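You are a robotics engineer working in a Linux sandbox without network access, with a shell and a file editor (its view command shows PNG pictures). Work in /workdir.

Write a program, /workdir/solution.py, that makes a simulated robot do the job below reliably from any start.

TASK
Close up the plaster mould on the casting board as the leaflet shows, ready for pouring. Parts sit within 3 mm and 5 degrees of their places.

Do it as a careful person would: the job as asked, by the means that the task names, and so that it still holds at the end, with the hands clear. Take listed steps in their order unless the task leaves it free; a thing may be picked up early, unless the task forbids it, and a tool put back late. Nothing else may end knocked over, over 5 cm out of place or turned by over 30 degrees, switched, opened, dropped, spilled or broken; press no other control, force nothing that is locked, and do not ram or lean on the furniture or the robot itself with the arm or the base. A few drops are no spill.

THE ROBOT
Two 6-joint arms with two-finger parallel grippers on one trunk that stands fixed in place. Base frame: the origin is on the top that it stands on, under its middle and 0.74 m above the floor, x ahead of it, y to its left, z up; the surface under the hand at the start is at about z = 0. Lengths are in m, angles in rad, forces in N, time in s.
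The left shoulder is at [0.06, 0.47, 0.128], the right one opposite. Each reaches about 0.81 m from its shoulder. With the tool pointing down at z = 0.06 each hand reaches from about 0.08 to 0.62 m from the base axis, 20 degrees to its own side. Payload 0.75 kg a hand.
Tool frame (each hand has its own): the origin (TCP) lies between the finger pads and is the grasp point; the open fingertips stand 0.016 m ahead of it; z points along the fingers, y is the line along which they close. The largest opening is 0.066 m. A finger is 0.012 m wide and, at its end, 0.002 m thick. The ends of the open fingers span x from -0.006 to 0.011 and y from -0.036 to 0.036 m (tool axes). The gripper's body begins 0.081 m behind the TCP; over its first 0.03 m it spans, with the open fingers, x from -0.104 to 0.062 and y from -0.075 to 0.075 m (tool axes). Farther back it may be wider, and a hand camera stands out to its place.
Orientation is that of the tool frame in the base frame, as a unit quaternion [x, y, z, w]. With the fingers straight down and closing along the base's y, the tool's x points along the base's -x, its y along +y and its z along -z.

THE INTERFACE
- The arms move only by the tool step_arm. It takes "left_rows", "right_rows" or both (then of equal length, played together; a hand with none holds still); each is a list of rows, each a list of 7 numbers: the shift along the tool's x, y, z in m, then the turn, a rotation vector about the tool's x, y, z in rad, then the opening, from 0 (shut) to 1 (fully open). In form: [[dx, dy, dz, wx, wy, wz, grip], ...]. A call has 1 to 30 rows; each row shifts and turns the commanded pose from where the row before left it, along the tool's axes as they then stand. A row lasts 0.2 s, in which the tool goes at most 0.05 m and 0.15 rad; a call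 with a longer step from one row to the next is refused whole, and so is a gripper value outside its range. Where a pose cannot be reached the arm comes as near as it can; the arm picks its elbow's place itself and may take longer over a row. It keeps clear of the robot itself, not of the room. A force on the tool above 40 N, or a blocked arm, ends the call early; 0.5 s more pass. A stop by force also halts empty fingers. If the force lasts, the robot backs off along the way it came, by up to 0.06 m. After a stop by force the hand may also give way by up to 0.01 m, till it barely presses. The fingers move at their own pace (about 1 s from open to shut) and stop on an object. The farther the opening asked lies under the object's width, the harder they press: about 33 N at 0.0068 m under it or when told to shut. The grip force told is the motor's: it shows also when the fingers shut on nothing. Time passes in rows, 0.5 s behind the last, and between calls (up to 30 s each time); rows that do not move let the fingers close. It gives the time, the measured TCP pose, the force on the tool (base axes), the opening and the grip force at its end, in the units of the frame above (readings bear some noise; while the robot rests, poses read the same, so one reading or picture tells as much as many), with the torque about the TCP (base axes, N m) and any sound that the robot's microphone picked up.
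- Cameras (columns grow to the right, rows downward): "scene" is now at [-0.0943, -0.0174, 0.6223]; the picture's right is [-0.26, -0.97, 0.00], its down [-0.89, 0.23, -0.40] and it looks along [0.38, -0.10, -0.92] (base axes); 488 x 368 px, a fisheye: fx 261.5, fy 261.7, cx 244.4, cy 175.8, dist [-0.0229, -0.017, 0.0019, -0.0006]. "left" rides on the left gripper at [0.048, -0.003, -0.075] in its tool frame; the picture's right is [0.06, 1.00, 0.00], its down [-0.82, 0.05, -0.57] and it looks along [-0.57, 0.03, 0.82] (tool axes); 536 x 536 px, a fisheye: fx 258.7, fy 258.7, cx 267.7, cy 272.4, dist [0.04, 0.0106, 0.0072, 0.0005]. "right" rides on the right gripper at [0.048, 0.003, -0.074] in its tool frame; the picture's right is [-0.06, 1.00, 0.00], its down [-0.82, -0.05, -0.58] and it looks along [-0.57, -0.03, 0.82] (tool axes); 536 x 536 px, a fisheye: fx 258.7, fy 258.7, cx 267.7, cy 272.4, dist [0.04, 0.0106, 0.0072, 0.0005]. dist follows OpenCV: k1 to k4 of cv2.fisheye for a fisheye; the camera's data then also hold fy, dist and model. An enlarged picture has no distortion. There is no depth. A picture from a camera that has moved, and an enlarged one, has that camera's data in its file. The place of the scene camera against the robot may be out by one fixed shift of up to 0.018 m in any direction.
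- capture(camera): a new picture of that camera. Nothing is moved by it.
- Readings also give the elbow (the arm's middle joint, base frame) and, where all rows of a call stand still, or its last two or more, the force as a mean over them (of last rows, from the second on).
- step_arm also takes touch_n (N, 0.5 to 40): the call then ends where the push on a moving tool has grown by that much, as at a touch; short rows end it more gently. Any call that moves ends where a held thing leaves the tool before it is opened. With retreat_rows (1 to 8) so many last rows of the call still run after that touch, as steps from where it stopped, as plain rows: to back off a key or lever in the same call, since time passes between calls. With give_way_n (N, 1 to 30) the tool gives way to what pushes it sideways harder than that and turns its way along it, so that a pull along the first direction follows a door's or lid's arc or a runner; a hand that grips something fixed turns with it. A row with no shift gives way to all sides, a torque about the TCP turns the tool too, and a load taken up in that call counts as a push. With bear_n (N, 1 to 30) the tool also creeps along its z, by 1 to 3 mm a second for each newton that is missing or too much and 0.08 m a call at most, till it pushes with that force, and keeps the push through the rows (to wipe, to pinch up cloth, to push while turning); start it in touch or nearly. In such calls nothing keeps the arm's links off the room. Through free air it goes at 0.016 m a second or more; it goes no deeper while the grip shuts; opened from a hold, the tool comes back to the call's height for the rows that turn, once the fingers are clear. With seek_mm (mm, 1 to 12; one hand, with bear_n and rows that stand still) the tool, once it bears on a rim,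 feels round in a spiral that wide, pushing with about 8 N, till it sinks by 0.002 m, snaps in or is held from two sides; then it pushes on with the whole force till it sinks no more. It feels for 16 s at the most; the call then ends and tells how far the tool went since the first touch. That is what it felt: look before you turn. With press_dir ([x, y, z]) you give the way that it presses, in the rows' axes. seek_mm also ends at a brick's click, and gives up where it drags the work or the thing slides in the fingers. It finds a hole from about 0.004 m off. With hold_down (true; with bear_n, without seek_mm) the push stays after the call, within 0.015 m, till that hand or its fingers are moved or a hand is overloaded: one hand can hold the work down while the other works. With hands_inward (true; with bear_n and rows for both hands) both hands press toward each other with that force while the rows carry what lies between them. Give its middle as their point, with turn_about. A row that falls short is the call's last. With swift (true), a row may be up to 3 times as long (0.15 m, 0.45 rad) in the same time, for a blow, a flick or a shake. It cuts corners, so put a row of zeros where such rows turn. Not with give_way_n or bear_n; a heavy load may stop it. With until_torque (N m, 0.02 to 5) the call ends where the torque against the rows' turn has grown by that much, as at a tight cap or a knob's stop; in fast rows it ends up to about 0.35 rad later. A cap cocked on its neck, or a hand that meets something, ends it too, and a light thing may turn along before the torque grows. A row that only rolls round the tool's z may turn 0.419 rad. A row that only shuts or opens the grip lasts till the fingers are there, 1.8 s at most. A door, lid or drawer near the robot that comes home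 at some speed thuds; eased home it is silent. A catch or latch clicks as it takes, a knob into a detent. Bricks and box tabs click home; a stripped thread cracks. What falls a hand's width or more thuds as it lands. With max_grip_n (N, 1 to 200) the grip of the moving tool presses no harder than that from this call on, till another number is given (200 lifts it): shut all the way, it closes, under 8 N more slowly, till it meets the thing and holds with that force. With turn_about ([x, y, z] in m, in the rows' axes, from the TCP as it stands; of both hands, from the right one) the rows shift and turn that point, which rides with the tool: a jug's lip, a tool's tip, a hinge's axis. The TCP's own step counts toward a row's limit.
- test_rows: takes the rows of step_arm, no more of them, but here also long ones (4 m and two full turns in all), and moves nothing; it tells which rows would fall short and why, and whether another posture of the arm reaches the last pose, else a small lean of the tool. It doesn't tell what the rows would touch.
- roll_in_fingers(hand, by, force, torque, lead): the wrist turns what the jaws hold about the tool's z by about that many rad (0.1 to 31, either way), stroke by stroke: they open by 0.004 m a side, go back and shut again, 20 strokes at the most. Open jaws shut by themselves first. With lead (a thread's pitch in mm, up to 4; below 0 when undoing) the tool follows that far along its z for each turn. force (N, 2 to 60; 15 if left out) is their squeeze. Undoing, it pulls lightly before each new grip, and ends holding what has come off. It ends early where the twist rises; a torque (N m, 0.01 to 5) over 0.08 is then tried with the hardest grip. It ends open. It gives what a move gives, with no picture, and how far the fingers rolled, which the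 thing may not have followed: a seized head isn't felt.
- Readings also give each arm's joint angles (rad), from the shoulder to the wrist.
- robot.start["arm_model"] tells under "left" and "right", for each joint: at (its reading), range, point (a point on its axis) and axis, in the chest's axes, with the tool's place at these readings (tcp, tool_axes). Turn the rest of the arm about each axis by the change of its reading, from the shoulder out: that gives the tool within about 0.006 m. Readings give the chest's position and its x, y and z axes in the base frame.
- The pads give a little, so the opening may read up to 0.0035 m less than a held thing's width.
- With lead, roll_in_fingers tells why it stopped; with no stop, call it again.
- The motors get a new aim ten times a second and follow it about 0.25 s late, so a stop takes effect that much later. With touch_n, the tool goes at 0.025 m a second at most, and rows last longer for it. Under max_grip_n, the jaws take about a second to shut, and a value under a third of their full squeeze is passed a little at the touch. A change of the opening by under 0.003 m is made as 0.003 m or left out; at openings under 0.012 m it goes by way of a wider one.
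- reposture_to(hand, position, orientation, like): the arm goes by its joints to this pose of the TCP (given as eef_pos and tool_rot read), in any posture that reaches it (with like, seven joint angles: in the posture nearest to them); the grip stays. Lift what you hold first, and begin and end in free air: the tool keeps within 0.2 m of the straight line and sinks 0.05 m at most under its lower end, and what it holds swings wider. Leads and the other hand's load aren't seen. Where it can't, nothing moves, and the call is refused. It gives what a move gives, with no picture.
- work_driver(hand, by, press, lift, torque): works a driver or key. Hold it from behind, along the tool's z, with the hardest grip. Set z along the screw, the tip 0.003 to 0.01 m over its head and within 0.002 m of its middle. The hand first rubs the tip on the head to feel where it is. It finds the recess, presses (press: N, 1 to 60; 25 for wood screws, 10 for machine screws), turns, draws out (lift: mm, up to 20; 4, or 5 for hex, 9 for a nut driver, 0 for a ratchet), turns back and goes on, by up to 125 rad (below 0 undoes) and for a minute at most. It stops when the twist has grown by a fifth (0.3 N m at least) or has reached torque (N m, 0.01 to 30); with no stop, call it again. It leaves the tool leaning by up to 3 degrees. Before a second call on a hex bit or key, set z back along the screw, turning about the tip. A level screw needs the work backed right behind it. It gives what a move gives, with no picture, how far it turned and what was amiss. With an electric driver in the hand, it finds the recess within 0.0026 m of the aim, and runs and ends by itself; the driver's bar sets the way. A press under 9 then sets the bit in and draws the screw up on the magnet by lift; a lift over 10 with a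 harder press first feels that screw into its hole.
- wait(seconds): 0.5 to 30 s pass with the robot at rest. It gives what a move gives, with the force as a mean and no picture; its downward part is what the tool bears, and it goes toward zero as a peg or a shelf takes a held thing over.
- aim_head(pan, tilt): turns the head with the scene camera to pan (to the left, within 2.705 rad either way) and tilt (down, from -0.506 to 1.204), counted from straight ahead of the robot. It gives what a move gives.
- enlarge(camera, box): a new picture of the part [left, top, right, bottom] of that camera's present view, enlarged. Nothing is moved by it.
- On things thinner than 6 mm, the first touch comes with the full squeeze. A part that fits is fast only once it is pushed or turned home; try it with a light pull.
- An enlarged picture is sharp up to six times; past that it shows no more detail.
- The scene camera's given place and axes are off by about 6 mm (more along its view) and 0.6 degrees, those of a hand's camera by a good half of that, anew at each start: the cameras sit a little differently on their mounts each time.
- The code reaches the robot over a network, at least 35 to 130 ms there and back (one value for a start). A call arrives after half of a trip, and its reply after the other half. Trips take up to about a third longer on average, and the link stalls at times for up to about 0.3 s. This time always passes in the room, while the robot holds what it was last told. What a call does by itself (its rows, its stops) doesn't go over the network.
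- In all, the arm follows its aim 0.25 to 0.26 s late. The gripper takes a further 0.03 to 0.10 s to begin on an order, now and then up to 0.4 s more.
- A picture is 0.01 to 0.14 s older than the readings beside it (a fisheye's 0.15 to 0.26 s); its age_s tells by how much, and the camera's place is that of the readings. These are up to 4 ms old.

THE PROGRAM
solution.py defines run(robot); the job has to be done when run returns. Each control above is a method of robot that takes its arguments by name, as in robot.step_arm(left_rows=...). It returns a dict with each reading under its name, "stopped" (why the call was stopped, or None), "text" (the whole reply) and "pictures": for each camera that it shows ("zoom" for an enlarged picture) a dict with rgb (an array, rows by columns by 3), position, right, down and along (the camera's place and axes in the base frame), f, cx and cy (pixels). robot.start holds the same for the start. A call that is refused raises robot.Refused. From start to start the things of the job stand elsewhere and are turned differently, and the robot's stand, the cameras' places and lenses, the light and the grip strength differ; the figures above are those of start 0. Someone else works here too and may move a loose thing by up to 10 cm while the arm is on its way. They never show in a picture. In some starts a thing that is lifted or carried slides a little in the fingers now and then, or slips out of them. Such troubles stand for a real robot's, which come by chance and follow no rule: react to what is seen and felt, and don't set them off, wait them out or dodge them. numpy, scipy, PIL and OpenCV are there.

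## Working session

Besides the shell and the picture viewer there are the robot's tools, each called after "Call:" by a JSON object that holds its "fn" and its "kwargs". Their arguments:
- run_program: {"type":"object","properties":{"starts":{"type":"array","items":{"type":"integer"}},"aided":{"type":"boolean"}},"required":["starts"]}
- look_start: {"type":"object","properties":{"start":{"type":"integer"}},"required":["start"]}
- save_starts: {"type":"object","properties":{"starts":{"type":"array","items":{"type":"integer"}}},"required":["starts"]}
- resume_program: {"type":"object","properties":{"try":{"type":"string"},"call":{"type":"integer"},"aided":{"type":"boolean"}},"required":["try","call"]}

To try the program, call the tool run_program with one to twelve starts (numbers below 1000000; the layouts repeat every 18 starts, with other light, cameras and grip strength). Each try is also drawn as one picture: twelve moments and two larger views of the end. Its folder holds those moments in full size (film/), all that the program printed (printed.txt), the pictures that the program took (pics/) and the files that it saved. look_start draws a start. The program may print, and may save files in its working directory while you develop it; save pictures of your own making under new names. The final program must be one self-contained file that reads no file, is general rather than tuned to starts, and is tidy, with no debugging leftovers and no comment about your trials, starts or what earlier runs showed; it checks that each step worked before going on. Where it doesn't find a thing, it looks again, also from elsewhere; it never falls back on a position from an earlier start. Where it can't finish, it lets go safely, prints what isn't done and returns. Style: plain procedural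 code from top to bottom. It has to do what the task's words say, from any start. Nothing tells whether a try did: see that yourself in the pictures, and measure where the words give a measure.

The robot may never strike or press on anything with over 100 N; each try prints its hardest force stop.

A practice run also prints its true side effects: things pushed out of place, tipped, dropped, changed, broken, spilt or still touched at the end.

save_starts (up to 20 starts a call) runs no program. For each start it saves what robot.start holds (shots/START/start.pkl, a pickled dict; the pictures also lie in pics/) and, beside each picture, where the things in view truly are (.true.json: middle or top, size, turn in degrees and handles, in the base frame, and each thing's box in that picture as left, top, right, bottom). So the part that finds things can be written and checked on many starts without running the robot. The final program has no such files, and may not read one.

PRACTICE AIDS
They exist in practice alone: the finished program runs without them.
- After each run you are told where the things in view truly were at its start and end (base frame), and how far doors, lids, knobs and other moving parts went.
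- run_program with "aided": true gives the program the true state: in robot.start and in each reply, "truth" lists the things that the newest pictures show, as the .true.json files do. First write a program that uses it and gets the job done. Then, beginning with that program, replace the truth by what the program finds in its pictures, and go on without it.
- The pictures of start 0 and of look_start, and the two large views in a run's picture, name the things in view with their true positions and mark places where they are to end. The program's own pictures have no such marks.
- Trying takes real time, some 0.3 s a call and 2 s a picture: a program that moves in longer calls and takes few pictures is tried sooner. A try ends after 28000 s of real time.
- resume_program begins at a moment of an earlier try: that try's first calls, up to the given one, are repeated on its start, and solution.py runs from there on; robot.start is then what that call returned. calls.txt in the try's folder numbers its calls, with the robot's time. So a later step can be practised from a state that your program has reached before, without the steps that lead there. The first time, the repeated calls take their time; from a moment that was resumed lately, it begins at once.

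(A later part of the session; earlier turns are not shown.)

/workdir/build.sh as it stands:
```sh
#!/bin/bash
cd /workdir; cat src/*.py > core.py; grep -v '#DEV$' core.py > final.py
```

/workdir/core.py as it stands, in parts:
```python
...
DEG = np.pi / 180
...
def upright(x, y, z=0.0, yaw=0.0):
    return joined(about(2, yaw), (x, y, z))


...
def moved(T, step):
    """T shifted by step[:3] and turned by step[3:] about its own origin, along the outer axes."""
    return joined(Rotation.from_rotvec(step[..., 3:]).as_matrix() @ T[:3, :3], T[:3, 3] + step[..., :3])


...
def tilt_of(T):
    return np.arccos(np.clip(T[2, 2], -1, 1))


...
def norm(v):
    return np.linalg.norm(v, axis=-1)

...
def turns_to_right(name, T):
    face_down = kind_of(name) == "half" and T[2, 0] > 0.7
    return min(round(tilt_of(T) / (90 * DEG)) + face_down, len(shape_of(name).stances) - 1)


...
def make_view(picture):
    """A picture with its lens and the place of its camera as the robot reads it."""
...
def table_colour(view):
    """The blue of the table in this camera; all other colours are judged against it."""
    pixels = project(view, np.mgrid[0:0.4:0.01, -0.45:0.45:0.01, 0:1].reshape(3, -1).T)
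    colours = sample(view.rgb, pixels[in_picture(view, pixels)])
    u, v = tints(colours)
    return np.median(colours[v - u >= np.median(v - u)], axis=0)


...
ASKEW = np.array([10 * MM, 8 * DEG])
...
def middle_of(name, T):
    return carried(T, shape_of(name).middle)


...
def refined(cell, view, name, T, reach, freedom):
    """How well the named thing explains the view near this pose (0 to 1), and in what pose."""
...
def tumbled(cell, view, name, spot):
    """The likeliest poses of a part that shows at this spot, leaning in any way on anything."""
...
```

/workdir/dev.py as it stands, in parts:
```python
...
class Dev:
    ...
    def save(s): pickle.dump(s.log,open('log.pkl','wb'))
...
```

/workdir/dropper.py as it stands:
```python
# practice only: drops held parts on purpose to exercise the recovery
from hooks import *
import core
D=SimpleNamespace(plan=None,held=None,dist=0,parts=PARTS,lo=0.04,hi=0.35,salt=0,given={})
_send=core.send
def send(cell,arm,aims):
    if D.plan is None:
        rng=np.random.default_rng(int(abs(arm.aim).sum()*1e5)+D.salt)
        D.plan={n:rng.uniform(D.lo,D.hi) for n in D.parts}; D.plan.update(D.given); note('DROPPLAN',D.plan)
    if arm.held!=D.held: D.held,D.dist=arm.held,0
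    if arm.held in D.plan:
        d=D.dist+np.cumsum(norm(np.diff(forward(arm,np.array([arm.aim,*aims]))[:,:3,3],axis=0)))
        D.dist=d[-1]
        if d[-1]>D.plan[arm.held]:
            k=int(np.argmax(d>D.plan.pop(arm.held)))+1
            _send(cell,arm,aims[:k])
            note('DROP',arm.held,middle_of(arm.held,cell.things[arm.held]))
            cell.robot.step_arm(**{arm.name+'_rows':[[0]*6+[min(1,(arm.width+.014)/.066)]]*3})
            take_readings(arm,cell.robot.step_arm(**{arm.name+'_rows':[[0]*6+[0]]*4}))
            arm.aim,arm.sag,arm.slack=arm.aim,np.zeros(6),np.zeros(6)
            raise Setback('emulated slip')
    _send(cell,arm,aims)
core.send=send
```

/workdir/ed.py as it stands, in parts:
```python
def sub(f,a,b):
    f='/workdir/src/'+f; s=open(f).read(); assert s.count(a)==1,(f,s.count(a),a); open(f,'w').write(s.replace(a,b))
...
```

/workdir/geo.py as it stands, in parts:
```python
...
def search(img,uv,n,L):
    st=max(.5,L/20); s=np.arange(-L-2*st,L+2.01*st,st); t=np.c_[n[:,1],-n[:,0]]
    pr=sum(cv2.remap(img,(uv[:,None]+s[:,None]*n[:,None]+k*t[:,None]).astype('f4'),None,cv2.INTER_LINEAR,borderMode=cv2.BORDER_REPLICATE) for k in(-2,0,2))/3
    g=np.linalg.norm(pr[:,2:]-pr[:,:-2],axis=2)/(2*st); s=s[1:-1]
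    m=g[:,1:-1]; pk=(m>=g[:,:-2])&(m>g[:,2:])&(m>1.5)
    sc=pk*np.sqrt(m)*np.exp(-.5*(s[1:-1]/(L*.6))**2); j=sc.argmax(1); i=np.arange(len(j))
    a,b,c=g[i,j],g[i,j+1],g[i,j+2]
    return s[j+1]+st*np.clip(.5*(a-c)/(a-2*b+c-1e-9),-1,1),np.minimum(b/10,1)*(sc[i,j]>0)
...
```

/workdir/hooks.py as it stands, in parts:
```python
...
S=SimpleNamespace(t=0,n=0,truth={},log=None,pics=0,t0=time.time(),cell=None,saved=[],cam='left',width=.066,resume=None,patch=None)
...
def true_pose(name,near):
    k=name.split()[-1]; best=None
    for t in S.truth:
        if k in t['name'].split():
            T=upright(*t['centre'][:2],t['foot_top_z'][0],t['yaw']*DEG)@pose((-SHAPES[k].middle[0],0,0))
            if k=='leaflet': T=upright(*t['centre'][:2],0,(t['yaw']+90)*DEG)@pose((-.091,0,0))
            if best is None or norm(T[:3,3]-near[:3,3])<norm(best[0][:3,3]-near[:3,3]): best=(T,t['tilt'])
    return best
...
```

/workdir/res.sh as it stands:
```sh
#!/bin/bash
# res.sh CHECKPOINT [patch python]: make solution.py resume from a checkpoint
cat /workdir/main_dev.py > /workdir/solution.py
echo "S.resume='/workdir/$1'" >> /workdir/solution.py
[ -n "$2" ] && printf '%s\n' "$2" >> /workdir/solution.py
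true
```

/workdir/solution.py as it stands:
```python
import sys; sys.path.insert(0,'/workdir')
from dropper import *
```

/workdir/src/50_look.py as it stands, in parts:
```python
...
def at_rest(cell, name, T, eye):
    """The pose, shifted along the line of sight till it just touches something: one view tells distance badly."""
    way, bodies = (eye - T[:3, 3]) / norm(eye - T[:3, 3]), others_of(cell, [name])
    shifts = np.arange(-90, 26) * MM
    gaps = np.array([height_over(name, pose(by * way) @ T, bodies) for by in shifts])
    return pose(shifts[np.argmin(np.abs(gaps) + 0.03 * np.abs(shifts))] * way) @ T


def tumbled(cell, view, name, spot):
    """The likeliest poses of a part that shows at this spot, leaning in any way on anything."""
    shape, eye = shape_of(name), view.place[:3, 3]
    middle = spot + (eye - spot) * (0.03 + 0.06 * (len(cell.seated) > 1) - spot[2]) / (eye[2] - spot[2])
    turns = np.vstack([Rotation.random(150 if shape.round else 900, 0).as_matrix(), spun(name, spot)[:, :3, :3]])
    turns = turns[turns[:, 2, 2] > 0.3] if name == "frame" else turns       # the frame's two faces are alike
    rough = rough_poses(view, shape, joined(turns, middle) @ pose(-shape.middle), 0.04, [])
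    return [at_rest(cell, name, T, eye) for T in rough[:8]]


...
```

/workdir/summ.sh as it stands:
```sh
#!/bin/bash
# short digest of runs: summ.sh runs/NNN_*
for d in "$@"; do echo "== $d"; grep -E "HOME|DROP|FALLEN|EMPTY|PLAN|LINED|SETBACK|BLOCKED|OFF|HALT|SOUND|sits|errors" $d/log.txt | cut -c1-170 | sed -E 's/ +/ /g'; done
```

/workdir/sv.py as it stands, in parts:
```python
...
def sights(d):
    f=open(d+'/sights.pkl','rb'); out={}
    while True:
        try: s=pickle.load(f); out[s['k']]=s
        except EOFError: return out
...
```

```bash
cd /workdir && sed -n '/\[126 /,/\[165 /p' runs/033_start8/log.txt | cut -c1-200 | grep -v still | head -90; ls runs/033_start8/pics | tail -70 | head -40; cat sv.py
```

```text
[126 194s 89] EMPTY 0.0
[127 196s 89] travel left 4 -0.9 [ 33.4 100. ]
[132 206s 93] recognise foot [-0.0291 -0.0361  0.0111] [-0. -0.  1.] 0.23 46 0.51
[132 206s 93] recognise foot [-0.0248 -0.0505  0.0242] [-1.  0.  0.] 0.49 81 0.59
[132 206s 93] recognise foot [-0.0123 -0.0338  0.0107] [-0.  0. -1.] 0.21 30 0.53
[132 206s 95] recognise foot [-0.0272 -0.0454  0.0249] [-0.99 -0.16 -0.07] 0.52 85 0.64
[132 206s 95] recognise foot [-0.0245 -0.0463  0.0284] [ 0.09 -0.99 -0.09] 0.48 79 0.63
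[132 206s 95] recognise foot [-0.0136 -0.0461  0.0256] [0.68 0.71 0.17] 0.39 58 0.61
[132 206s 96] recognise foot [-0.0248 -0.0479  0.0284] [ 0.92  0.38 -0.04] 0.41 67 0.63
[132 206s 96] recognise foot [-0.0278 -0.0476  0.0219] [-0.99  0.06  0.08] 0.39 57 0.67
[132 206s 97] recognise foot [-0.0171 -0.0413  0.0256] [-0.92  0.37 -0.13] 0.46 75 0.66
[132 206s 97] recognise foot [ 0.0124 -0.0069  0.0233] [-0.29  0.93 -0.22] 0.48 79 0.57
[132 206s 98] recognise foot [0.0159 0.0016 0.0222] [ 0.13  0.99 -0.03] 0.45 72 0.57
[133 206s 99] recognise foot [0.0932 0.0222 0.0118] [-0. -0.  1.] 0.58 90 0.98
[133 206s 99] recognise foot [0.094  0.0217 0.024 ] [-1. -0. -0.] 0.44 55 0.98
[133 206s 99] recognise foot [0.0896 0.0217 0.0112] [ 0.  0. -1.] 0.58 61 1.0
[133 206s 100] recognise foot [0.0898 0.0217 0.0227] [-0.  0.  1.] 0.56 93 0.98
[133 206s 101] recognise foot [0.0861 0.0217 0.0208] [-0.09  0.2  -0.98] 0.83 106 1.0
[133 206s 102] recognise foot [0.0863 0.0217 0.0202] [ 0.19 -0.1  -0.98] 0.84 114 1.0
[133 206s 102] recognise foot [0.0822 0.0204 0.0371] [-0.04  0.32 -0.95] 0.78 104 0.99
[133 206s 102] recognise foot [0.0826 0.0216 0.0365] [-0.34  0.1  -0.94] 0.83 108 1.0
[133 206s 102] recognise foot [0.0823 0.0208 0.0355] [ 0.19 -0.21 -0.96] 0.8 106 0.99
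[133 206s 103] recognise foot [0.0861 0.0217 0.0206] [-0.22  0.   -0.97] 0.85 121 1.0
[133 206s 103] recognise foot [0.0823 0.0218 0.0353] [-0.08  0.28 -0.96] 0.79 107 0.99
[133 206s 103] recognise foot [0.086  0.0217 0.0209] [ 0.18 -0.13 -0.97] 0.83 105 1.0
[133 206s 103] FALLEN foot 0.71 (array([0.0861, 0.0217, 0.0206]), array([-0.22,  0.  , -0.97]))
[133 206s 103] FALLEN at rest [0.0845 0.0216 0.0254]
[133 206s 103] truth foot [0.112 0.028 0.01 ] 141 tilt 13 err [ -25.    -6.5   26.1  -59.4 -156.9    6.3]
[133 206s 103] travel left 2 -27.9 [100. 100.]
[136 220s 106] sight 22 ['board'] 0.93 284 [ 0.2 -0.7 -0.2  0.1  0.1 -0. ] col 0.7
[136 220s 106] sight 23 ['foot'] 0.74 89 [ 1.1  0.2 -1.7 -0.4 -0.3  0. ] col 0.75
[136 220s 106] placed foot [-27.   28.2  34.4 178.6  -3.7 -19.6]
[136 220s 106] truth foot [0.112 0.028 0.01 ] 141 tilt 13 err [ -24.    -6.2   24.4  -59.6 -157.2    6.6]
[136 220s 106] sits foot 39.1 22.4 167.4
[136 220s 106] travel left 2 -22.0 [100. 100.]
[137 225s 141] PLAN foot False left 1.4 [  4.1  -7.    2.6  69.2 119.8 -28.7] [0.1911 0.1909] [ 0.5 -0.9  0. ]
[138 252s 145] travel left 2 -10.6 [100.   26.6]
[141 259s 147] sight 24 ['foot'] 0.83 115 [-0.1  0.  -1.2 -0.2  0.1  0. ] col 0.67
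[141 259s 147] truth foot [0.112 0.028 0.01 ] 141 tilt 13 err [ -24.1   -6.2   23.2  -59.6 -157.1    6.9]
[143 261s 148] ease 1 0 [11.5 14.4 13.2  0.3 -0.1  0.2] 0.0 [1.7, -0.2, 2.2]
[144 262s 148] ease 1 1 [ 9.5 10.5 10.4  0.   0.1 -0.1] 0.0 [-1.2, 4.5, 2.8]
[145 263s 148] ease 1 0 [ 6.   6.8  8.2  0.   0.1 -0.1] 0.0 [-2.0, 4.4, 1.6]
[146 264s 148] ease 1 0 [ 3.7  4.5  4.8 -0.1  0.  -0.1] 0.0 [-1.5, 3.7, 2.7]
[147 264s 148] ease 1 0 [ 1.9  1.6  0.7  0.1  0.  -0. ] 0.0 [-2.0, 4.5, 3.3]
[148 265s 149] ease 1 0 [ 0.8  0.   0.2 -0.   0.1 -0.1] 0.0 [-1.8, 4.7, 2.5]
[149 266s 149] ease 1 0 [ 0.3 -0.6  0.1 -0.1 -0.1  0.1] 0.0 [-0.8, 4.2, 2.4]
[151 267s 150] sight 25 ['foot'] 0.8 107 [ 0.   0.1 -0.  -0.1  0.1  0. ] col 0.76
[151 267s 150] truth foot [0.112 0.028 0.01 ] 141 tilt 13 err [ -24.    -6.1   23.2  -59.6 -157.1    7.1]
[152 268s 150] ease 1 0 [11.6 13.2 13.2 -0.  -0.1 -0.2] 0.0 [-0.6, 3.2, 2.8]
[153 269s 150] ease 1 0 [ 8.6 10.7  9.8  0.2 -0.1 -0.1] 0.0 [-2.2, 4.6, 2.1]
[154 270s 151] ease 1 0 [ 6.3  7.3  7.1  0.1 -0.1  0. ] 0.0 [-1.5, 3.9, 2.7]
[155 271s 151] ease 1 0 [ 3.   3.9  4.2  0.1 -0.1 -0.1] 0.0 [-2.0, 4.7, 2.1]
[156 272s 151] ease 1 0 [ 2.7  1.8  1.4  0.1 -0.1  0. ] 1.9 [0.2, 9.7, 6.7]
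[157 272s 151] ease 1 0 [ 3.   1.6  1.4 -0.  -0.  -0.1] 5.2 [-0.4, 15.8, 10.2]
[157 272s 151] SETBACK the fingers met something on the way to the foot
[159 276s 152] travel left 2 -1.4 [ 25.6 100. ]
[161 282s 154] travel left 2 -25.4 [100. 100.]
[164 289s 156] sight 26 ['board'] 0.92 644 [ 0.2 -0.2 -0.2  0.1  0.2  0. ] col 0.68
[164 289s 156] sight 27 ['foot'] 0.81 110 [-0.5 -0.8 -0.5  0.1 -0.  -0. ] col 0.7
[164 289s 156] placed foot [-27.5  27.6  32.7 178.3  -3.8 -19.9]
[164 289s 156] truth foot [0.112 0.028 0.01 ] 141 tilt 13 err [ -24.5   -6.9   22.7  -59.6 -157.1    7. ]
[164 289s 156] sits foot 39.0 20.7 167.2
[164 289s 157] travel left 2 -23.2 [ 96.7 100. ]
[165 295s 158] SETBACK the foot is out of reach
107_right.json
107_right.png
110_right.json
110_right.png
114_right.json
114_right.png
118_scene.json
118_scene.png
123_left.json
123_left.png
132_left.json
132_left.png
144_left.json
144_left.png
156_scene.json
156_scene.png
157_zoom.json
157_zoom.png
158_zoom.json
158_zoom.png
162_left.json
162_left.png
168_left.json
168_left.png
179_left.json
179_left.png
190_scene.json
190_scene.png
193_left.json
193_left.png
195_scene.json
195_scene.png
198_left.json
198_left.png
200_scene.json
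200_scene.png
203_left.json
203_left.png
205_scene.json
205_scene.png
# sv.py RUN k...: raw crop and overlay of sights
import sys,pickle,glob,numpy as np,cv2
from PIL import Image
from hooks import *
def sights(d):
    f=open(d+'/sights.pkl','rb'); out={}
    while True:
        try: s=pickle.load(f); out[s['k']]=s
        except EOFError: return out
def view_of(d,s):
    import json
    fs=sorted(glob.glob(f"{d}/pics/*_{s['cam']}.png")); best=None
    for f in fs:
        j=json.load(open(f[:-4]+'.json')); 
        e=norm(np.array(j['position'])-s['place'][:3,3])+.1*norm(np.array(j['along'])-s['place'][:3,2])
        if best is None or e<best[0]: best=(e,f,j)
    return best
if __name__=='__main__':
    d=sys.argv[1]; ims=[]
    for k in sys.argv[2:]:
        ims.append(cv2.resize(np.array(Image.open(f'{d}/ov/{int(k):03d}.jpg'))[90:450,90:450],None,fx=1.7,fy=1.7,interpolation=cv2.INTER_CUBIC))
    Image.fromarray(np.hstack(ims)).save('tmp/a.png')
```

```bash
cd /workdir && python3 -c "
from PIL import Image
import numpy as np
d='runs/033_start8/pics/'
a=[Image.open(d+n).convert('RGB').resize((600,600)) for n in ('158_zoom.png',)]+[Image.open(d+n).convert('RGB').crop((90,90,450,450)).resize((600,600),Image.BICUBIC) for n in ('162_left.png','179_left.png')]
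Image.fromarray(np.hstack([np.array(x) for x in a])).save('tmp/a.png')"
```

```text
(no output)
```

View /workdir/tmp/a.png

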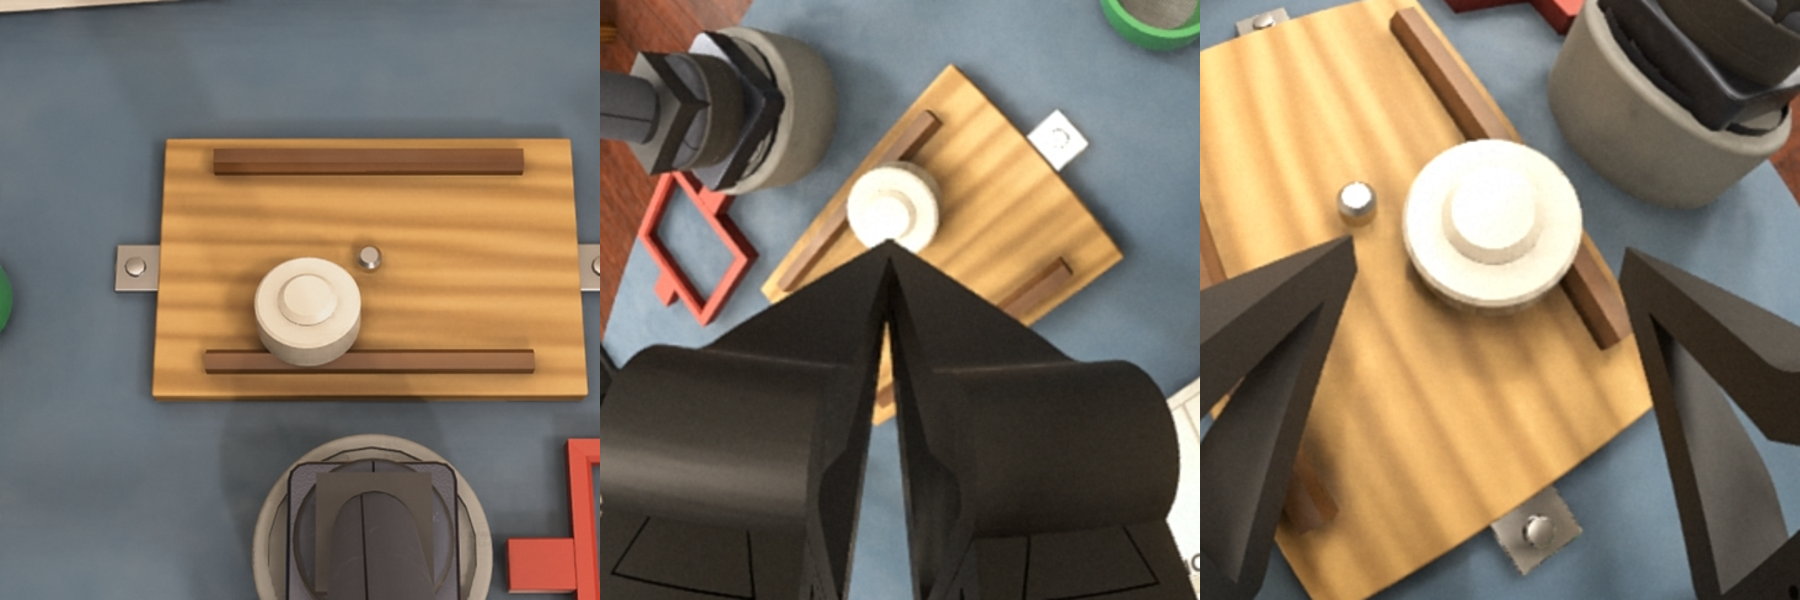

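```bash
cd /workdir && cat ed.py && cat > f1.py <<'EOF'
# offline: re-run the search for a fallen part on a saved enlarged picture
import sys,json,pickle,glob,numpy as np
from hooks import *
import core
def note2(*a): print(*a)
core.note=note2
def load(d,n):
    j=json.load(open(f'{d}/pics/{n}.json')); j['rgb']=np.array(Image.open(f'{d}/pics/{n}.png').convert('RGB'))
    return make_view(j)
d='runs/033_start8'
cell,_=pickle.load(open(d+'/cp_133_foot.pkl','rb'))
whole=load(d,'156_scene'); whole.place=cell.head_error@whole.read; whole.table=table_colour(whole)
v=load(d,'158_zoom'); v.place=cell.head_error@v.read; v.table=whole.table
name='foot'; T0=cell.things.pop(name); spot=middle_of(name,T0); spot[2]=.015
for tilt in (0,8,13,18):
    T=moved(upright(.086,.0217,.016),np.r_[0,0,0,0,tilt*DEG,0])
    refined(cell,v,name,T,.04,ASKEW)
print()
for T in tumbled(cell,v,name,spot): refined(cell,v,name,T,.04,ASKEW)
EOF
python3 f1.py; grep -l EMPTY runs/0[12]*/log.txt | xargs grep -L DROPPLAN
```

```text
def sub(f,a,b):
    f='/workdir/src/'+f; s=open(f).read(); assert s.count(a)==1,(f,s.count(a),a); open(f,'w').write(s.replace(a,b))
def between(f,a,b,new):
    """replace from the start of a up to the start of b"""
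    f='/workdir/src/'+f; s=open(f).read(); i=s.index(a); j=s.index(b,i) if b else len(s); open(f,'w').write(s[:i]+new+s[j:])
recognise foot [0.0874 0.0217 0.0252] [-0.22  0.    0.98] 0.9 151 1.0
recognise foot [0.0874 0.0217 0.0251] [-0.22  0.    0.97] 0.9 151 1.0
recognise foot [0.0875 0.0217 0.0249] [-0.23  0.    0.97] 0.91 153 1.0
recognise foot [0.0874 0.0217 0.0252] [-0.23  0.    0.97] 0.9 152 1.0

recognise foot [0.0819 0.0211 0.0353] [ 0.05 -0.23 -0.97] 0.84 115 1.0
recognise foot [0.0823 0.0204 0.0368] [-0.03  0.32 -0.95] 0.78 105 0.99
recognise foot [0.0827 0.0215 0.0364] [-0.34  0.09 -0.93] 0.83 110 0.99
recognise foot [0.0863 0.0217 0.0202] [ 0.2  -0.1  -0.98] 0.84 113 1.0
recognise foot [0.0823 0.0207 0.0356] [ 0.19 -0.21 -0.96] 0.79 104 0.99
recognise foot [0.0824 0.0216 0.0346] [-0.09  0.27 -0.96] 0.8 106 0.99
recognise foot [0.0861 0.0217 0.0207] [-0.22  0.   -0.97] 0.85 119 1.0
recognise foot [0.0861 0.0217 0.0205] [ 0.18 -0.13 -0.97] 0.84 111 1.0
runs/027_start3/log.txt
```

```bash
cd /workdir && cp -r src src_c6 && python3 - <<'EOF'
from ed import *
sub('50_look.py','''    return [at_rest(cell, name, T, eye) for T in rough[:8]]
''','''    groups = [[T for T in rough if turns_to_right(name, T) == k] for k in range(len(shape.stances))]
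    return [at_rest(cell, name, T, eye) for group in groups for T in group[:4]]
''')
sub('50_look.py','''"""The likeliest poses of a part that shows at this spot, leaning in any way on anything."""''',
'''"""The likeliest poses, each way up, of a part that shows at this spot and may lean on anything."""''')
EOF
./build.sh && python3 f1.py | tail -12
```

```text
recognise foot [0.081  0.0212 0.041 ] [-0.17 -0.3   0.94] 0.6 113 1.0
recognise foot [0.0805 0.0213 0.0422] [-0.11  0.3   0.95] 0.61 115 0.99
recognise foot [0.0867 0.0217 0.0274] [-0.18 -0.15  0.97] 0.92 166 1.0
recognise foot [0.0867 0.0217 0.0274] [-0.21  0.1   0.97] 0.92 167 1.0
recognise foot [0.083  0.0228 0.034 ] [ 0.51  0.44 -0.74] 0.57 81 0.99
recognise foot [0.0845 0.0215 0.0329] [-0.36  0.23 -0.9 ] 0.64 88 1.0
recognise foot [0.083  0.0229 0.0337] [-0.32 -0.59 -0.74] 0.58 83 1.0
recognise foot [0.0843 0.0215 0.0334] [-0.38 -0.19 -0.91] 0.72 99 1.0
recognise foot [0.0819 0.0211 0.0353] [ 0.05 -0.23 -0.97] 0.84 115 1.0
recognise foot [0.0823 0.0204 0.0368] [-0.03  0.32 -0.95] 0.78 105 0.99
recognise foot [0.0827 0.0215 0.0364] [-0.34  0.09 -0.93] 0.83 110 0.99
recognise foot [0.0863 0.0217 0.0202] [ 0.2  -0.1  -0.98] 0.84 113 1.0
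```

```bash
cd /workdir && ./res.sh runs/033_start8/cp_133_foot.pkl "def patch(c): c.lost['foot']=c.things.pop('foot')
S.patch=patch" && cat solution.py
```

```text
import sys; sys.path.insert(0,'/workdir')
from hooks import *
S.resume='/workdir/runs/033_start8/cp_133_foot.pkl'
def patch(c): c.lost['foot']=c.things.pop('foot')
S.patch=patch
```

Call:
{"fn": "resume_program", "kwargs": {"try": "033_start8", "call": 133, "aided": true}}

```text
start 8: the program ran to its end; ended at 940 s after 620 calls; force stops 0; side effects: none; picture: runs/034_start8/film.png
truly, at the start (base frame, m): plaster foot piece middle [0.004, 0.121, 0.011], turned 142.0 degrees; mould half middle [0.171, -0.186, 0.039], turned 125.0 degrees; mould half middle [0.312, 0.409, 0.039], turned -7.0 degrees; red keeper frame middle [0.0, -0.136, 0.007], turned 90.0 degrees; pouring collar middle [0.099, 0.318, 0.013], turned 31.0 degrees; green cup sieve middle [0.121, 0.196, 0.017], turned -76.0 degrees; slip-cast beaker middle [0.52, 0.49, 0.048], turned -90.0 degrees; plaster mould leaflet middle [0.385, 0.088, 0.133], turned -85.0 degrees
truly, at the end (base frame, m): mould half middle [0.14, -0.021, 0.051], turned -90.0 degrees; mould half middle [0.141, 0.022, 0.051], turned 89.0 degrees; red keeper frame middle [0.14, 0.001, 0.059], turned 90.0 degrees; pouring collar middle [0.14, 0.0, 0.097], turned 106.0 degrees; green cup sieve middle [0.141, 0.0, 0.119], turned -26.0 degrees; slip-cast beaker middle [0.52, 0.49, 0.048], turned -90.0 degrees; plaster mould leaflet middle [0.385, 0.088, 0.133], turned -85.0 degrees
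Setback: the left half does not sit right.
Setback: the right arm was stopped: out of reach.
Setback: the right half is not where it was.
The mould is closed up.
```

```bash
cd /workdir && ./summ.sh runs/034_start8 | cut -c1-150; grep -n -B12 -A6 HALT runs/034_start8/log.txt | cut -c1-220
```

```text
== runs/034_start8
[136 210s 56] FALLEN foot 0.86 (array([0.0866, 0.0217, 0.0275]), array([-0.18, -0.15, 0.97]))
[136 210s 56] FALLEN at rest [0.0863 0.0217 0.0285]
[139 226s 59] sits foot 41.9 5.0 13.1
[140 231s 60] PLAN foot True left 3.5 [ 2.6 4.5 19.6 -18.8 -10.9 -118.8] [ 0.115 -0.0065] [0. 0. 1.]
[178 271s 79] LINED foot [ 0.6 -0.3 2.8 0.6 -0.2 -0. ]
[191 284s 85] sits foot 0.6 0.0 0.3
[194 292s 87] PLAN left half True left 3.62 [ 29.5 -5.4 76.1 15.7 -15.7 89. ] [ 0.115 -0.0065] [0. 0. 1.]
[235 339s 106] LINED left half [ 0.2 0.3 3.3 0.2 -0.2 0.7]
[261 359s 115] HOME [ 1.3 0.9 0.1 0.5 -1.1 1.4]
[268 368s 119] sits left half 3.9 0.5 0.9
[268 368s 120] SETBACK the left half does not sit right
[274 383s 125] sits left half 4.2 0.2 1.1
[275 389s 126] PLAN left half True left 3.38 [ 29.5 -1.4 77.9 18.8 18.8 -88.6] [ 0.115 -0.0065] [0. 0. 1.]
[316 431s 144] LINED left half [-0.5 0.8 2.4 0.2 0.2 -0.1]
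[336 447s 151] HOME [ 0. -0. 0.3 0. 0.2 -0.7]
[346 458s 156] sits left half 1.1 -0.1 0.3
[349 468s 158] sits left half 0.1 -0.1 0.3
[350 468s 158] PLAN right half True right 2.79 [ 29.5 3.7 76.3 -6.3 -6.3 -89.8] [ 0.115 -0.0065] [0. 0. 1.]
[392 525s 180] LINED right half [ 0.2 -0.2 2.1 0.3 -0.1 -0.5]
[405 535s 184] BLOCKED
[418 548s 191] HALT None ["right hand out of reach, approached as far as the arm can: row 1 (row 1: the arm would meet the robot's body; short by 0.01
[418 548s 191] SETBACK the right arm was stopped: out of reach
[443 581s 201] sits left half 0.7 0.0 0.8
[444 581s 202] PLAN right half True right 3.58 [ 29.5 5.9 75.8 -18.8 -18.8 -88.6] [ 0.115 -0.0065] [0. 0. 1.]
[447 588s 205] SETBACK the right half is not where it was
[449 596s 206] sits left half 0.7 0.0 0.8
[451 596s 209] FALLEN right half 0.95 (array([ 0.133 , -0.206 , 0.0356]), array([0., 0., 1.]))
[451 596s 209] FALLEN at rest [ 0.1317 -0.2048 0.0392]
[451 596s 209] PLAN right half True right 2.83 [ 29.5 5.9 75.8 -18.8 -18.8 -88.6] [ 0.115 -0.0065] [0. 0. 1.]
[489 641s 228] LINED right half [ 0.2 0.6 2.6 0. 0.1 -0.7]
[511 658s 235] HOME [-0.4 -0.3 -0.5 0.2 0.4 1.1]
[521 670s 240] sits right half 0.5 -0.2 0.4
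[523 678s 242] sits left half 0.9 0.5 0.8
[523 678s 242] sits right half -0.5 -0.2 0.4
[524 678s 244] PLAN frame False right 3.33 [-41.6 -35.4 17.1 29. -29. 86.6] [ 0.1 -0.24] [0. 0. 1.]
[565 730s 261] sits left half 0.9 0.5 0.8
[565 730s 261] sits right half -0.5 -0.2 0.4
[566 730s 262] PLAN frame True right 2.84 [-66.9 0. 18.3 0. -24. -0. ] [ 0.1154 -0.0061] [0. 0. 1.]
[606 773s 279] LINED frame [ 0.1 -0.2 3.1 -0.2 0.2 -0.4]
[634 797s 291] sits frame 1.1 0.0 1.0
[637 804s 293] PLAN collar True left 3.43 [ 3.2 -5.6 25.5 29.2 -16.9 117.2] [ 0.1152 -0.0059] [0. 0. 1.]
[680 852s 314] LINED collar [-0.2 -0.1 3.4 -0.5 -0.2 -0.3]
[695 870s 322] sits collar 0.6 0.0 0.3
[698 878s 325] PLAN sieve True left 3.48 [ 5. -1.3 29.1 25.8 -3.4 163.1] [ 0.1153 -0.0063] [0. 0. 1.]
[739 921s 342] LINED sieve [-0.8 -0.2 1.9 0.3 0.2 0.2]
[751 932s 346] sits sieve 1.3 -1.1 0.3
373-[412 543s 187] ease 1 1 [ 0.5  0.4  8.5  0.3  3.2 -0.4] 0.0 [-1.2, 0.4, 0.3]
374-[413 544s 188] ease 1 0 [ 0.3  0.   6.1  0.4  3.1 -0.4] 0.0 [-0.4, 0.1, -0.2]
375-[414 544s 188] ease 1 0 [ 0.8  0.6  2.6  0.4  3.1 -0.4] 0.0 [0.2, 0.3, 0.2]
376-[415 545s 188] ease 1 1 [-1.  -0.2  0.1  0.1  3.  -0. ] 0.0 [-0.1, 0.2, -0.2]
377-[417 546s 190] sight 60 ['right half'] 0.91 184 [-0.1 -0.1 -0.1 -0.1  0.1  0.1] col 0.8
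378-[417 546s 190] chi 0.7
379-[417 546s 190] truth right half [ 0.141 -0.032  0.028] -90 tilt 3 err [-26.5  -4.9   3.7   0.2   3.4  -0. ]
380-[417 546s 190] sight 61 ['board', 'foot', 'left half'] 0.91 547 [ 0.8 -0.2  0.3  0.3  0.1 -0.1] col 0.26
381-[417 546s 190] sight 62 ['foot'] 0.71 67 [ 0.3  0.  -0.1 -0.1  0.1  0. ] col 0.87
382-[417 546s 190] inspect foot [ -0.6   0.   11.6   0.2   0.2 -45.2]
383-[417 546s 190] sight 63 ['left half'] 0.92 183 [-0.   0.2 -0.1  0.4  0.   0.1] col 0.92
384-[417 546s 190] inspect left half [ 0.2  1.6 12.   0.7 -0.7 90.1]
385:[418 548s 191] HALT None ["right hand out of reach, approached as far as the arm can: row 1 (row 1: the arm would meet the robot's body; short by 0.011 m and 0.07 rad)"]
386-[418 548s 191] SETBACK the right arm was stopped: out of reach
387-[421 552s 192] travel right 5 -1.1 [21.5 21. ]
388-[426 561s 196] sight 64 ['right half'] 0.97 197 [ 0.1  0.1 -0.6 -0.1 -0.1 -0.1] col 0.92
389-[426 561s 196] chi 3.1
390-[426 561s 196] truth right half [ 0.191 -0.176  0.021] 0 tilt 0 err [-24.6  -4.4   1.    0.1   0.1   0.1]
391-[427 562s 196] ease 1 1 [-0.1  0.1 12.9  0.3  0.2  0.2] 0.0 [-1.6, 1.0, -0.4]
```

```bash
cd /workdir && sed -n '/\[235 .*LINED/,/\[268 .*SETBACK/p' runs/034_start8/log.txt | cut -c1-150 | sed -E 's/ +/ /g'; echo; sed -n '/\[392 .*LINED/,/\[412 /p' runs/034_start8/log.txt | cut -c1-150| sed -E 's/ +/ /g'
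```

```text
[235 339s 106] LINED left half [ 0.2 0.3 3.3 0.2 -0.2 0.7]
[235 339s 106] truth left half [0.1394 0.033 0.023 ] 91 tilt 5 err [-23.9 -9.4 1.5 0.2 -0.2 -0.2]
[237 340s 107] ease 1 0 [-0.5 -0.3 3.7 -0.3 -0.2 -0.5] 0.0 [-0.1, -0.7, 1.8]
[238 341s 107] ease 1 0 [ 0.3 -0.2 3.2 -0.3 -0.2 -0.5] 1.0 [-0.1, -0.9, -0.1]
[239 342s 107] ease 1 0 [ 0.4 -0.7 2.1 -0.4 -0.2 -0.5] 0.5 [-0.3, -0.5, 0.4]
[240 343s 107] ease 1 0 [ 0.3 -0.1 0.3 -0.3 -0.2 -0.7] 0.3 [-0.5, -0.4, 0.2]
[242 344s 108] ease 1 1 [ 0.6 -0.6 2.8 -0.3 0.1 0.2] 0.8 [0.0, 5.3, -0.3]
[243 345s 109] ease 1 1 [ 0.8 -0.6 2.4 -0.3 0.1 0.3] 1.4 [2.0, 0.3, 2.9]
[244 346s 109] ease 1 0 [ 1.8 0.3 -0.4 -0.1 -0.2 0.4] 0.7 [2.5, -1.1, 0.5]
[245 347s 109] ease 1 1 [ 1.9 29.1 0.4 0.2 -0.1 0.7] 1.0 [-0.8, 7.4, -1.1]
[246 348s 110] ease 1 0 [ 1.8 26.5 0.5 0.1 -0.1 0.6] 0.5 [-0.3, 7.6, -2.0]
[247 348s 110] ease 1 0 [ 1.8 24. 0.2 0.2 -0.2 0.6] 0.3 [0.2, 8.2, -3.6]
[248 349s 110] ease 1 0 [ 1.9 22. 0.4 0.2 -0.2 0.7] 0.1 [0.8, 8.2, -2.4]
[249 350s 111] ease 1 0 [ 2. 19.9 1.1 0.3 -0.4 0.9] 0.1 [0.1, 8.9, -3.2]
[250 351s 111] ease 1 0 [ 1.8 17.1 1. 0.3 -0.3 0.9] 0.0 [1.7, 8.8, -3.1]
[251 352s 111] ease 1 0 [ 1.8 15.8 0.3 0.3 -0.5 1. ] 1.2 [1.9, 8.8, -1.6]
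[252 352s 112] ease 1 0 [ 2. 13.5 0.1 0.3 -0.6 1. ] 0.6 [1.5, 9.2, -2.1]
[253 353s 112] ease 1 0 [ 2.1 11.5 0.3 0.5 -0.7 1.1] 0.3 [2.4, 9.3, -3.0]
[254 354s 112] ease 1 0 [ 1.8 9. 0.8 0.4 -0.8 1.2] 0.2 [3.2, 9.9, -3.1]
[255 355s 113] ease 1 0 [ 1.9 6.4 0.5 0.3 -0.9 1.3] 0.1 [2.9, 9.9, -1.6]
[256 356s 113] ease 1 0 [ 1.7 4.9 0. 0.5 -0.8 1.4] 1.1 [3.1, 9.4, -3.4]
[257 356s 113] ease 1 0 [ 1.4 2.9 -0.1 0.5 -0.8 1.4] 0.6 [3.7, 10.9, -2.2]
[258 357s 113] ease 1 0 [ 1.2 0.7 0.1 0.5 -0.9 1.4] 0.3 [3.7, 10.9, -2.1]
[259 358s 114] ease 1 0 [ 1.2 0.3 0.1 0.5 -0.9 1.4] 0.7 [4.8, 11.1, -0.7]
[261 359s 115] sight 21 ['left half'] 0.88 134 [-0.2 -0.3 0. -0.3 0.5 -0.1] col 0.72
[261 359s 115] chi 2.8
[261 359s 115] truth left half [0.1394 0.004 0.012 ] 91 tilt 6 err [-23.1 -9.7 1.3 0.4 -0.9 0.6]
[261 359s 115] sight 22 ['board', 'foot'] 0.97 401 [ 0.2 -0.1 -0.4 -0. 0.2 0. ] col 0.54
[261 359s 115] sight 23 ['foot'] 0.86 57 [ 0.1 0.1 -0. -0. 0. 0. ] col 0.77
[261 359s 115] inspect foot [ -0.5 -0.2 11.8 0.1 0.2 -45.2]
[261 359s 115] HOME [ 1.3 0.9 0.1 0.5 -1.1 1.4]
[263 361s 116] relaxed [-0.1 -0.1 0.1 -0.1 0. -0.1]
[268 368s 119] sight 24 ['board'] 0.94 512 [ 0.6 -0.1 0. 0. 0.1 0.1] col 0.55
[268 368s 119] sight 25 ['foot'] 0.95 117 [ 0. 0. -0.3 0. -0. -0. ] col 0.78
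[268 368s 119] inspect foot [ -0.4 -0.2 11.6 0.1 0.2 -45.2]
[268 368s 119] sight 26 ['left half'] 0.94 281 [ 0.1 3.7 -1.3 0.2 0.1 -1.2] col 0.73
[268 368s 119] placed left half [-0.6 3.8 12.5 -0.3 0. 89.1]
[268 368s 119] truth left half [0.1396 0.004 0.012 ] 89 tilt 0 err [-25.3 -6.7 0.5 -0.2 -0.2 0.2]
[268 368s 119] sits left half 3.9 0.5 0.9
[268 368s 120] SETBACK the left half does not sit right

[392 525s 180] LINED right half [ 0.2 -0.2 2.1 0.3 -0.1 -0.5]
[392 525s 180] truth right half [ 0.1384 -0.032 0.019 ] -91 tilt 4 err [-22.5 -4.5 4.7 0.3 0.2 0.7]
[393 526s 180] ease 1 0 [ 0.4 -0. 4.6 0.3 -0.1 -0.5] 0.5 [0.7, 1.0, -0.8]
[394 527s 181] ease 1 0 [ 0.6 0.3 2.8 0.3 -0.1 -0.5] 0.2 [0.4, 0.1, -0.1]
[395 527s 181] ease 1 0 [ 0.2 -0.1 2. 0.1 -0.1 -0.5] 1.0 [1.9, 1.8, 4.4]
[396 528s 181] ease 1 0 [ 0.6 -0.1 1.8 0.1 -0.2 -0.6] 2.2 [2.7, 2.2, 6.0]
[397 529s 181] ease 1 0 [ 1.2 -0. 1.5 0.2 -0.2 -0.6] 3.4 [2.6, 0.7, 6.9]
[398 530s 182] wiggle [ 0.5 -0.1 -0.3 0. 0. 0. ] [3.2, -1.4, 6.0]
[399 531s 182] wiggle [ 0.5 -0. -0.4 0. 0. 0. ] [0.5, 2.0, 5.3]
[400 531s 182] wiggle [ 0.4 -0.1 -0.4 0. 0. 0. ] [-0.2, 0.6, 4.2]
[401 532s 183] wiggle [ 0.5 -0.3 -0.5 0. 0. 0. ] [2.7, -0.3, 6.4]
[402 533s 183] wiggle [ 0.3 0.1 -0.4 0. 0. 0. ] [-0.4, -6.7, 3.3]
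[403 534s 183] wiggle [ 0.3 0.2 -0.5 0. 0. 0. ] [3.9, 4.7, -1.7]
[404 535s 183] wiggle [ 0.3 0.1 -0.5 0. 0. 0. ] [4.1, 7.5, -0.4]
[405 535s 184] wiggle [ 0.5 1.2 -0.5 0. 0. 0. ] [-0.3, -5.2, 2.0]
[405 535s 184] BLOCKED
[410 540s 186] sight 56 ['right half'] 0.92 186 [-3.2 -0.2 -1.3 -0.2 5.3 -0.2] col 0.79
[410 540s 186] chi 1553.8
[410 540s 186] truth right half [ 0.137 -0.031 0.038] -90 tilt 5 err [-28.3 -4.8 4.5 0.1 5.4 0.1]
[410 540s 186] sight 57 ['board', 'foot', 'left half'] 0.88 474 [ 0.7 0.3 0.1 0.1 0.3 -0.1] col 0.26
[410 540s 187] sight 58 ['foot'] 0.81 72 [0.4 0.1 0. 0.1 0.1 0. ] col 0.83
[410 540s 187] inspect foot [ -0.6 0. 11.6 0.2 0.2 -45.2]
[410 540s 187] sight 59 ['left half'] 0.86 151 [ 0. -0.1 0.1 -0.1 0.1 -0. ] col 0.88
[410 540s 187] inspect left half [ 0.2 1.2 12.2 0.3 -0.4 90. ]
[412 543s 187] ease 1 1 [ 0.5 0.4 8.5 0.3 3.2 -0.4] 0.0 [-1.2, 0.4, 0.3]
```

```bash
cd /workdir && grep -E "sight [0-9]+ \['(left|right) half'\]|truth (left|right) half|chi|gripped" runs/034_start8/log.txt | sed -n '1,100p' | cut -c1-140 | sed -E 's/ +/ /g' | awk 'NR<=22 || (NR>=62 && NR<=90)'
```

```text
[160 255s 67] gripped foot 0.0468 [ 0.1 -0.4 1.3 -0.3 0. 0.2]
[164 258s 69] chi 16.3
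[167 261s 71] chi 0.0
[173 266s 74] chi 0.1
[198 299s 89] sight 12 ['left half'] 0.93 254 [-2. -2.9 -0.1 -0.1 0.1 0. ] col 0.79
[198 299s 89] truth left half [0.2912 0.4116 0. ] -7 tilt 0 err [-25.7 -6.7 -0.1 -0.1 0.1 0.5]
[206 305s 91] sight 13 ['left half'] 0.94 252 [ 0.1 -0. 0.3 0. 0.1 0.1] col 0.87
[206 305s 91] truth left half [0.2912 0.4116 0. ] -7 tilt 0 err [-25.8 -6.8 0.2 -0.1 0.2 0.6]
[214 313s 93] gripped left half 0.014 [ 0.4 -0.7 1.4 0.4 0.2 -0.4]
[218 316s 95] sight 14 ['left half'] 0.98 165 [-0. -0.1 -0.1 -0. -0.3 -0.1] col 0.82
[218 316s 95] chi 2.6
[218 316s 95] truth left half [0.2911 0.4122 0.021 ] -6 tilt 0 err [-26. -6.4 1. 0.2 0.2 0.1]
[224 329s 101] sight 15 ['left half'] 0.94 139 [-2.5 -2.5 -2.5 -3.3 4.3 0.5] col 0.77
[224 329s 101] chi 204.5
[224 329s 101] truth left half [0.139 0.032 0.034] 90 tilt 6 err [-26.1 -11.8 5.1 -2.7 4.2 0.7]
[231 335s 104] sight 18 ['left half'] 0.92 131 [-0.6 -0.2 0.2 -0.2 1.2 -0. ] col 0.68
[231 335s 104] chi 3.3
[231 335s 104] truth left half [0.14 0.033 0.03 ] 90 tilt 4 err [-23.7 -9.7 1.8 0.1 -0. 0.6]
[235 339s 106] truth left half [0.1394 0.033 0.023 ] 91 tilt 5 err [-23.9 -9.4 1.5 0.2 -0.2 -0.2]
[261 359s 115] sight 21 ['left half'] 0.88 134 [-0.2 -0.3 0. -0.3 0.5 -0.1] col 0.72
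[261 359s 115] chi 2.8
[261 359s 115] truth left half [0.1394 0.004 0.012 ] 91 tilt 6 err [-23.1 -9.7 1.3 0.4 -0.9 0.6]
[387 520s 178] sight 55 ['left half'] 0.9 162 [-0. 0.1 0.2 0.5 0.1 -0.1] col 0.91
[392 525s 180] truth right half [ 0.1384 -0.032 0.019 ] -91 tilt 4 err [-22.5 -4.5 4.7 0.3 0.2 0.7]
[410 540s 186] sight 56 ['right half'] 0.92 186 [-3.2 -0.2 -1.3 -0.2 5.3 -0.2] col 0.79
[410 540s 186] chi 1553.8
[410 540s 186] truth right half [ 0.137 -0.031 0.038] -90 tilt 5 err [-28.3 -4.8 4.5 0.1 5.4 0.1]
[410 540s 187] sight 59 ['left half'] 0.86 151 [ 0. -0.1 0.1 -0.1 0.1 -0. ] col 0.88
[417 546s 190] sight 60 ['right half'] 0.91 184 [-0.1 -0.1 -0.1 -0.1 0.1 0.1] col 0.8
[417 546s 190] chi 0.7
[417 546s 190] truth right half [ 0.141 -0.032 0.028] -90 tilt 3 err [-26.5 -4.9 3.7 0.2 3.4 -0. ]
[417 546s 190] sight 63 ['left half'] 0.92 183 [-0. 0.2 -0.1 0.4 0. 0.1] col 0.92
[426 561s 196] sight 64 ['right half'] 0.97 197 [ 0.1 0.1 -0.6 -0.1 -0.1 -0.1] col 0.92
[426 561s 196] chi 3.1
[426 561s 196] truth right half [ 0.191 -0.176 0.021] 0 tilt 0 err [-24.6 -4.4 1. 0.1 0.1 0.1]
[447 588s 204] sight 65 ['right half'] 0.24 82 [-40.1 -10.2 1.4 0. -0.3 -0.4] col 0.59
[447 588s 205] sight 66 ['right half'] 0.26 85 [-33.3 -0.8 5.2 4.3 -9.1 -0.2] col 0.44
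[451 596s 209] truth right half [ 0.1351 -0.2005 0. ] 4 tilt 0 err [-24.2 -6. 0.1 0. -0.1 0.5]
[454 605s 212] sight 67 ['right half'] 0.68 182 [-0.5 0.4 -0.1 -0.3 0.2 0.1] col 0.73
[454 605s 212] sight 68 ['right half'] 0.71 192 [-0.5 0.1 -0.2 -1. 0.1 0.1] col 0.73
[454 605s 212] truth right half [ 0.1351 -0.2005 0. ] 4 tilt 0 err [-24.9 -5.8 0.2 -0.2 0.1 0.6]
[463 613s 215] sight 69 ['right half'] 0.94 252 [ 0. 0.4 -0.7 -0.1 0. -0.2] col 0.79
[463 613s 215] truth right half [ 0.1351 -0.2005 0. ] 4 tilt 0 err [-24.8 -5.4 -0.5 -0.4 0.2 0.4]
[470 619s 216] gripped right half 0.014 [-1. 0.1 0.2 -0.2 -0.2 -0.2]
[474 623s 218] sight 70 ['right half'] 0.95 158 [ 1.4 0.2 0.3 -0.5 0.2 -0.1] col 0.76
[474 623s 218] chi 140.8
[474 623s 218] truth right half [ 0.1371 -0.1995 0.022 ] 4 tilt 0 err [-24.7 -5.8 0.2 -0.4 0. -0.2]
[477 630s 222] sight 71 ['right half'] 0.98 162 [ 0.3 -0. 0. -0. -0.7 0.3] col 0.71
[477 630s 222] chi 2.9
[477 630s 222] truth right half [ 0.1426 -0.033 0.04 ] -89 tilt 1 err [-24.3 -5.7 0.1 -0.8 -0.1 -0.4]
[477 630s 223] sight 74 ['left half'] 0.96 154 [ 0. 0. -0.3 -0.3 -0.1 0. ] col 0.9
```

```bash
cd /workdir && ls runs | tr '\n' ' '; cat > f2.py <<'EOF'
# held-part sightings whose tilt differs from the truth
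import sys,glob
from sv import *
n=0;bad=0
for d in sorted(sum([glob.glob(f'runs/{a}_*') for a in sys.argv[1:]],[])):
    if not os.path.exists(d+'/sights.pkl'): continue
    ss=sights(d)
    for k,s in ss.items():
        if len(s['names'])!=1 or s['names'][0]=='board' or not s['truth']: continue
        name=s['names'][0]; T=s['motion']@s['things'][name]
        if norm(middle_of(name,T)-s['tool'][:3,3])>.075 or s['width']>.0605 or s['share']<.45: continue
        if name in('left half','right half','frame') and s['width']>.03: continue
        S.truth=s['truth']; b=true_pose(name,T)
        if not b or norm((b[0]-T)[:2,3])>.06: continue
        n+=1
        if abs(b[1]-tilt_of(T)/DEG)>2.2:
            bad+=1; print(d,k,s['n'],name,'share %.2f'%s['share'],'true',b[1],'est %.1f'%(tilt_of(T)/DEG),'before %.1f'%(tilt_of(s['things'][name])/DEG))
print(n,bad)
EOF
python3 f2.py 026 027 028 029 030 031 032 033 034
```

```text
001_start0 003_start4 004_start4 005_start4 006_start4 007_start4 008_start22 009_start9 010_start10 010_start32 011_start22 011_start4 012_start0 012_start22 013_start4 014_start10 014_start22 014_start4 015_start4 016_start1 016_start2 019_start1 019_start2 019_start3 020_start1 021_start1 022_start1 023_start1 024_start1 024_start3 025_start0 025_start10 025_start11 025_start5 025_start6 025_start7 025_start8 025_start9 026_start3 027_start3 028_start0 029_start12 029_start13 029_start14 029_start15 029_start16 029_start17 029_start2 029_start4 030_start0 030_start15 030_start2 030_start4 031_start1 031_start3 031_start4 031_start5 031_start6 031_start7 032_start1 033_start10 033_start11 033_start4 033_start7 033_start8 033_start9 034_start8 0 0
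```

```bash
cd /workdir && python3 - <<'EOF'
from sv import *
ss=sights('runs/034_start8')
s=ss[21]; print(s['names'],s['width'],s['share'],len(s['truth']),s['tool'][:3,3]); 
T=s['motion']@s['things'][s['names'][0]]; print(middle_of(s['names'][0],T))
print(s['truth'][0])
EOF
sed -i 's/for a in sys.argv\[1:\]/for a in sys.argv[1:]/' f2.py; python3 - <<'EOF'
import sys; sys.argv=['x','034']
exec(open('/workdir/f2.py').read().replace("        n+=1\n","        n+=1; print(k,name)\n"))
EOF
```

```text
['left half'] 0.066 0.8758169934640523 7 [0.1186 0.0231 0.0916]
[0.1148 0.0146 0.0524]
{'name': 'plaster foot piece', 'centre': [0.14, 0.0, 0.023], 'size': [0.048, 0.048, 0.022], 'yaw': 140.0, 'tilt': 0, 'foot_top_z': [0.012, 0.034]}
0 0
```

```bash
cd /workdir && cat > f2.py <<'EOF'
# held-part sightings whose tilt differs from the truth
import sys,glob,re
from sv import *
def held_sights(d):
    out=[];last=None;w=0;first=False
    for l in open(d+'/log.txt'):
        m=re.search(r"\] sight (\d+) \['([a-z ]+)'\]",l)
        if m: 
            if last and last[1]==m[2] and last[2]==l.split()[0]: continue
            last=(int(m[1]),m[2],l.split()[0])
        m=re.search(r"gripped [a-z ]+ ([0-9.]+)",l)
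        if m: w=float(m[1]); first=True
        if '] chi ' in l: out.append((last[0],w,float(l.split()[-1]),first)); first=False
    return out
if __name__=='__main__':
  n=0;bad=0
  for d in sorted(sum([glob.glob(f'runs/{a}_*') for a in sys.argv[1:]],[])):
    if not os.path.exists(d+'/sights.pkl'): continue
    ss=sights(d)
    for k,w,chi,first in held_sights(d):
        s=ss[k]
        if not s['truth']: continue
        name=s['names'][0]; T=s['motion']@s['things'][name]
        S.truth=s['truth']; b=true_pose(name,T)
        if not b or norm((b[0]-T)[:2,3])>.06: continue
        n+=1
        if abs(b[1]-tilt_of(T)/DEG)>2.2:
            bad+=1; print(d,k,s['n'],name,'share %.2f'%s['share'],'true',b[1],'est %.1f'%(tilt_of(T)/DEG),'before %.1f'%(tilt_of(s['things'][name])/DEG),'chi',chi)
  print(n,bad)
EOF
python3 f2.py 026 027 028 029 030 031 032 033 034
```

```text
runs/029_start15 88 481 collar share 0.75 true 3 est 0.7 before 0.7 chi 193.8
runs/029_start15 94 486 collar share 0.82 true 3 est 0.5 before 0.7 chi 1.2
runs/030_start2 51 382 right half share 0.66 true 0 est 2.5 before 0.1 chi 361.7
runs/031_start1 104 570 collar share 0.41 true 12 est 0.8 before 0.6 chi 1104.5
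runs/031_start1 106 573 collar share 0.63 true 9 est 0.8 before 0.6 chi 372.7
runs/031_start6 22 127 foot share 0.88 true 3 est 0.2 before 0.2 chi 98.4
runs/031_start6 24 132 foot share 0.86 true 3 est 0.5 before 0.3 chi 0.4
runs/034_start8 18 231 left half share 0.92 true 4 est 1.2 before 0.1 chi 3.3
runs/034_start8 21 261 left half share 0.88 true 6 est 0.4 before 1.0 chi 2.8
runs/034_start8 48 380 right half share 0.88 true 7 est 3.2 before 0.5 chi 115.4
runs/034_start8 52 387 right half share 0.90 true 4 est 1.3 before 0.3 chi 3.8
615 11
```

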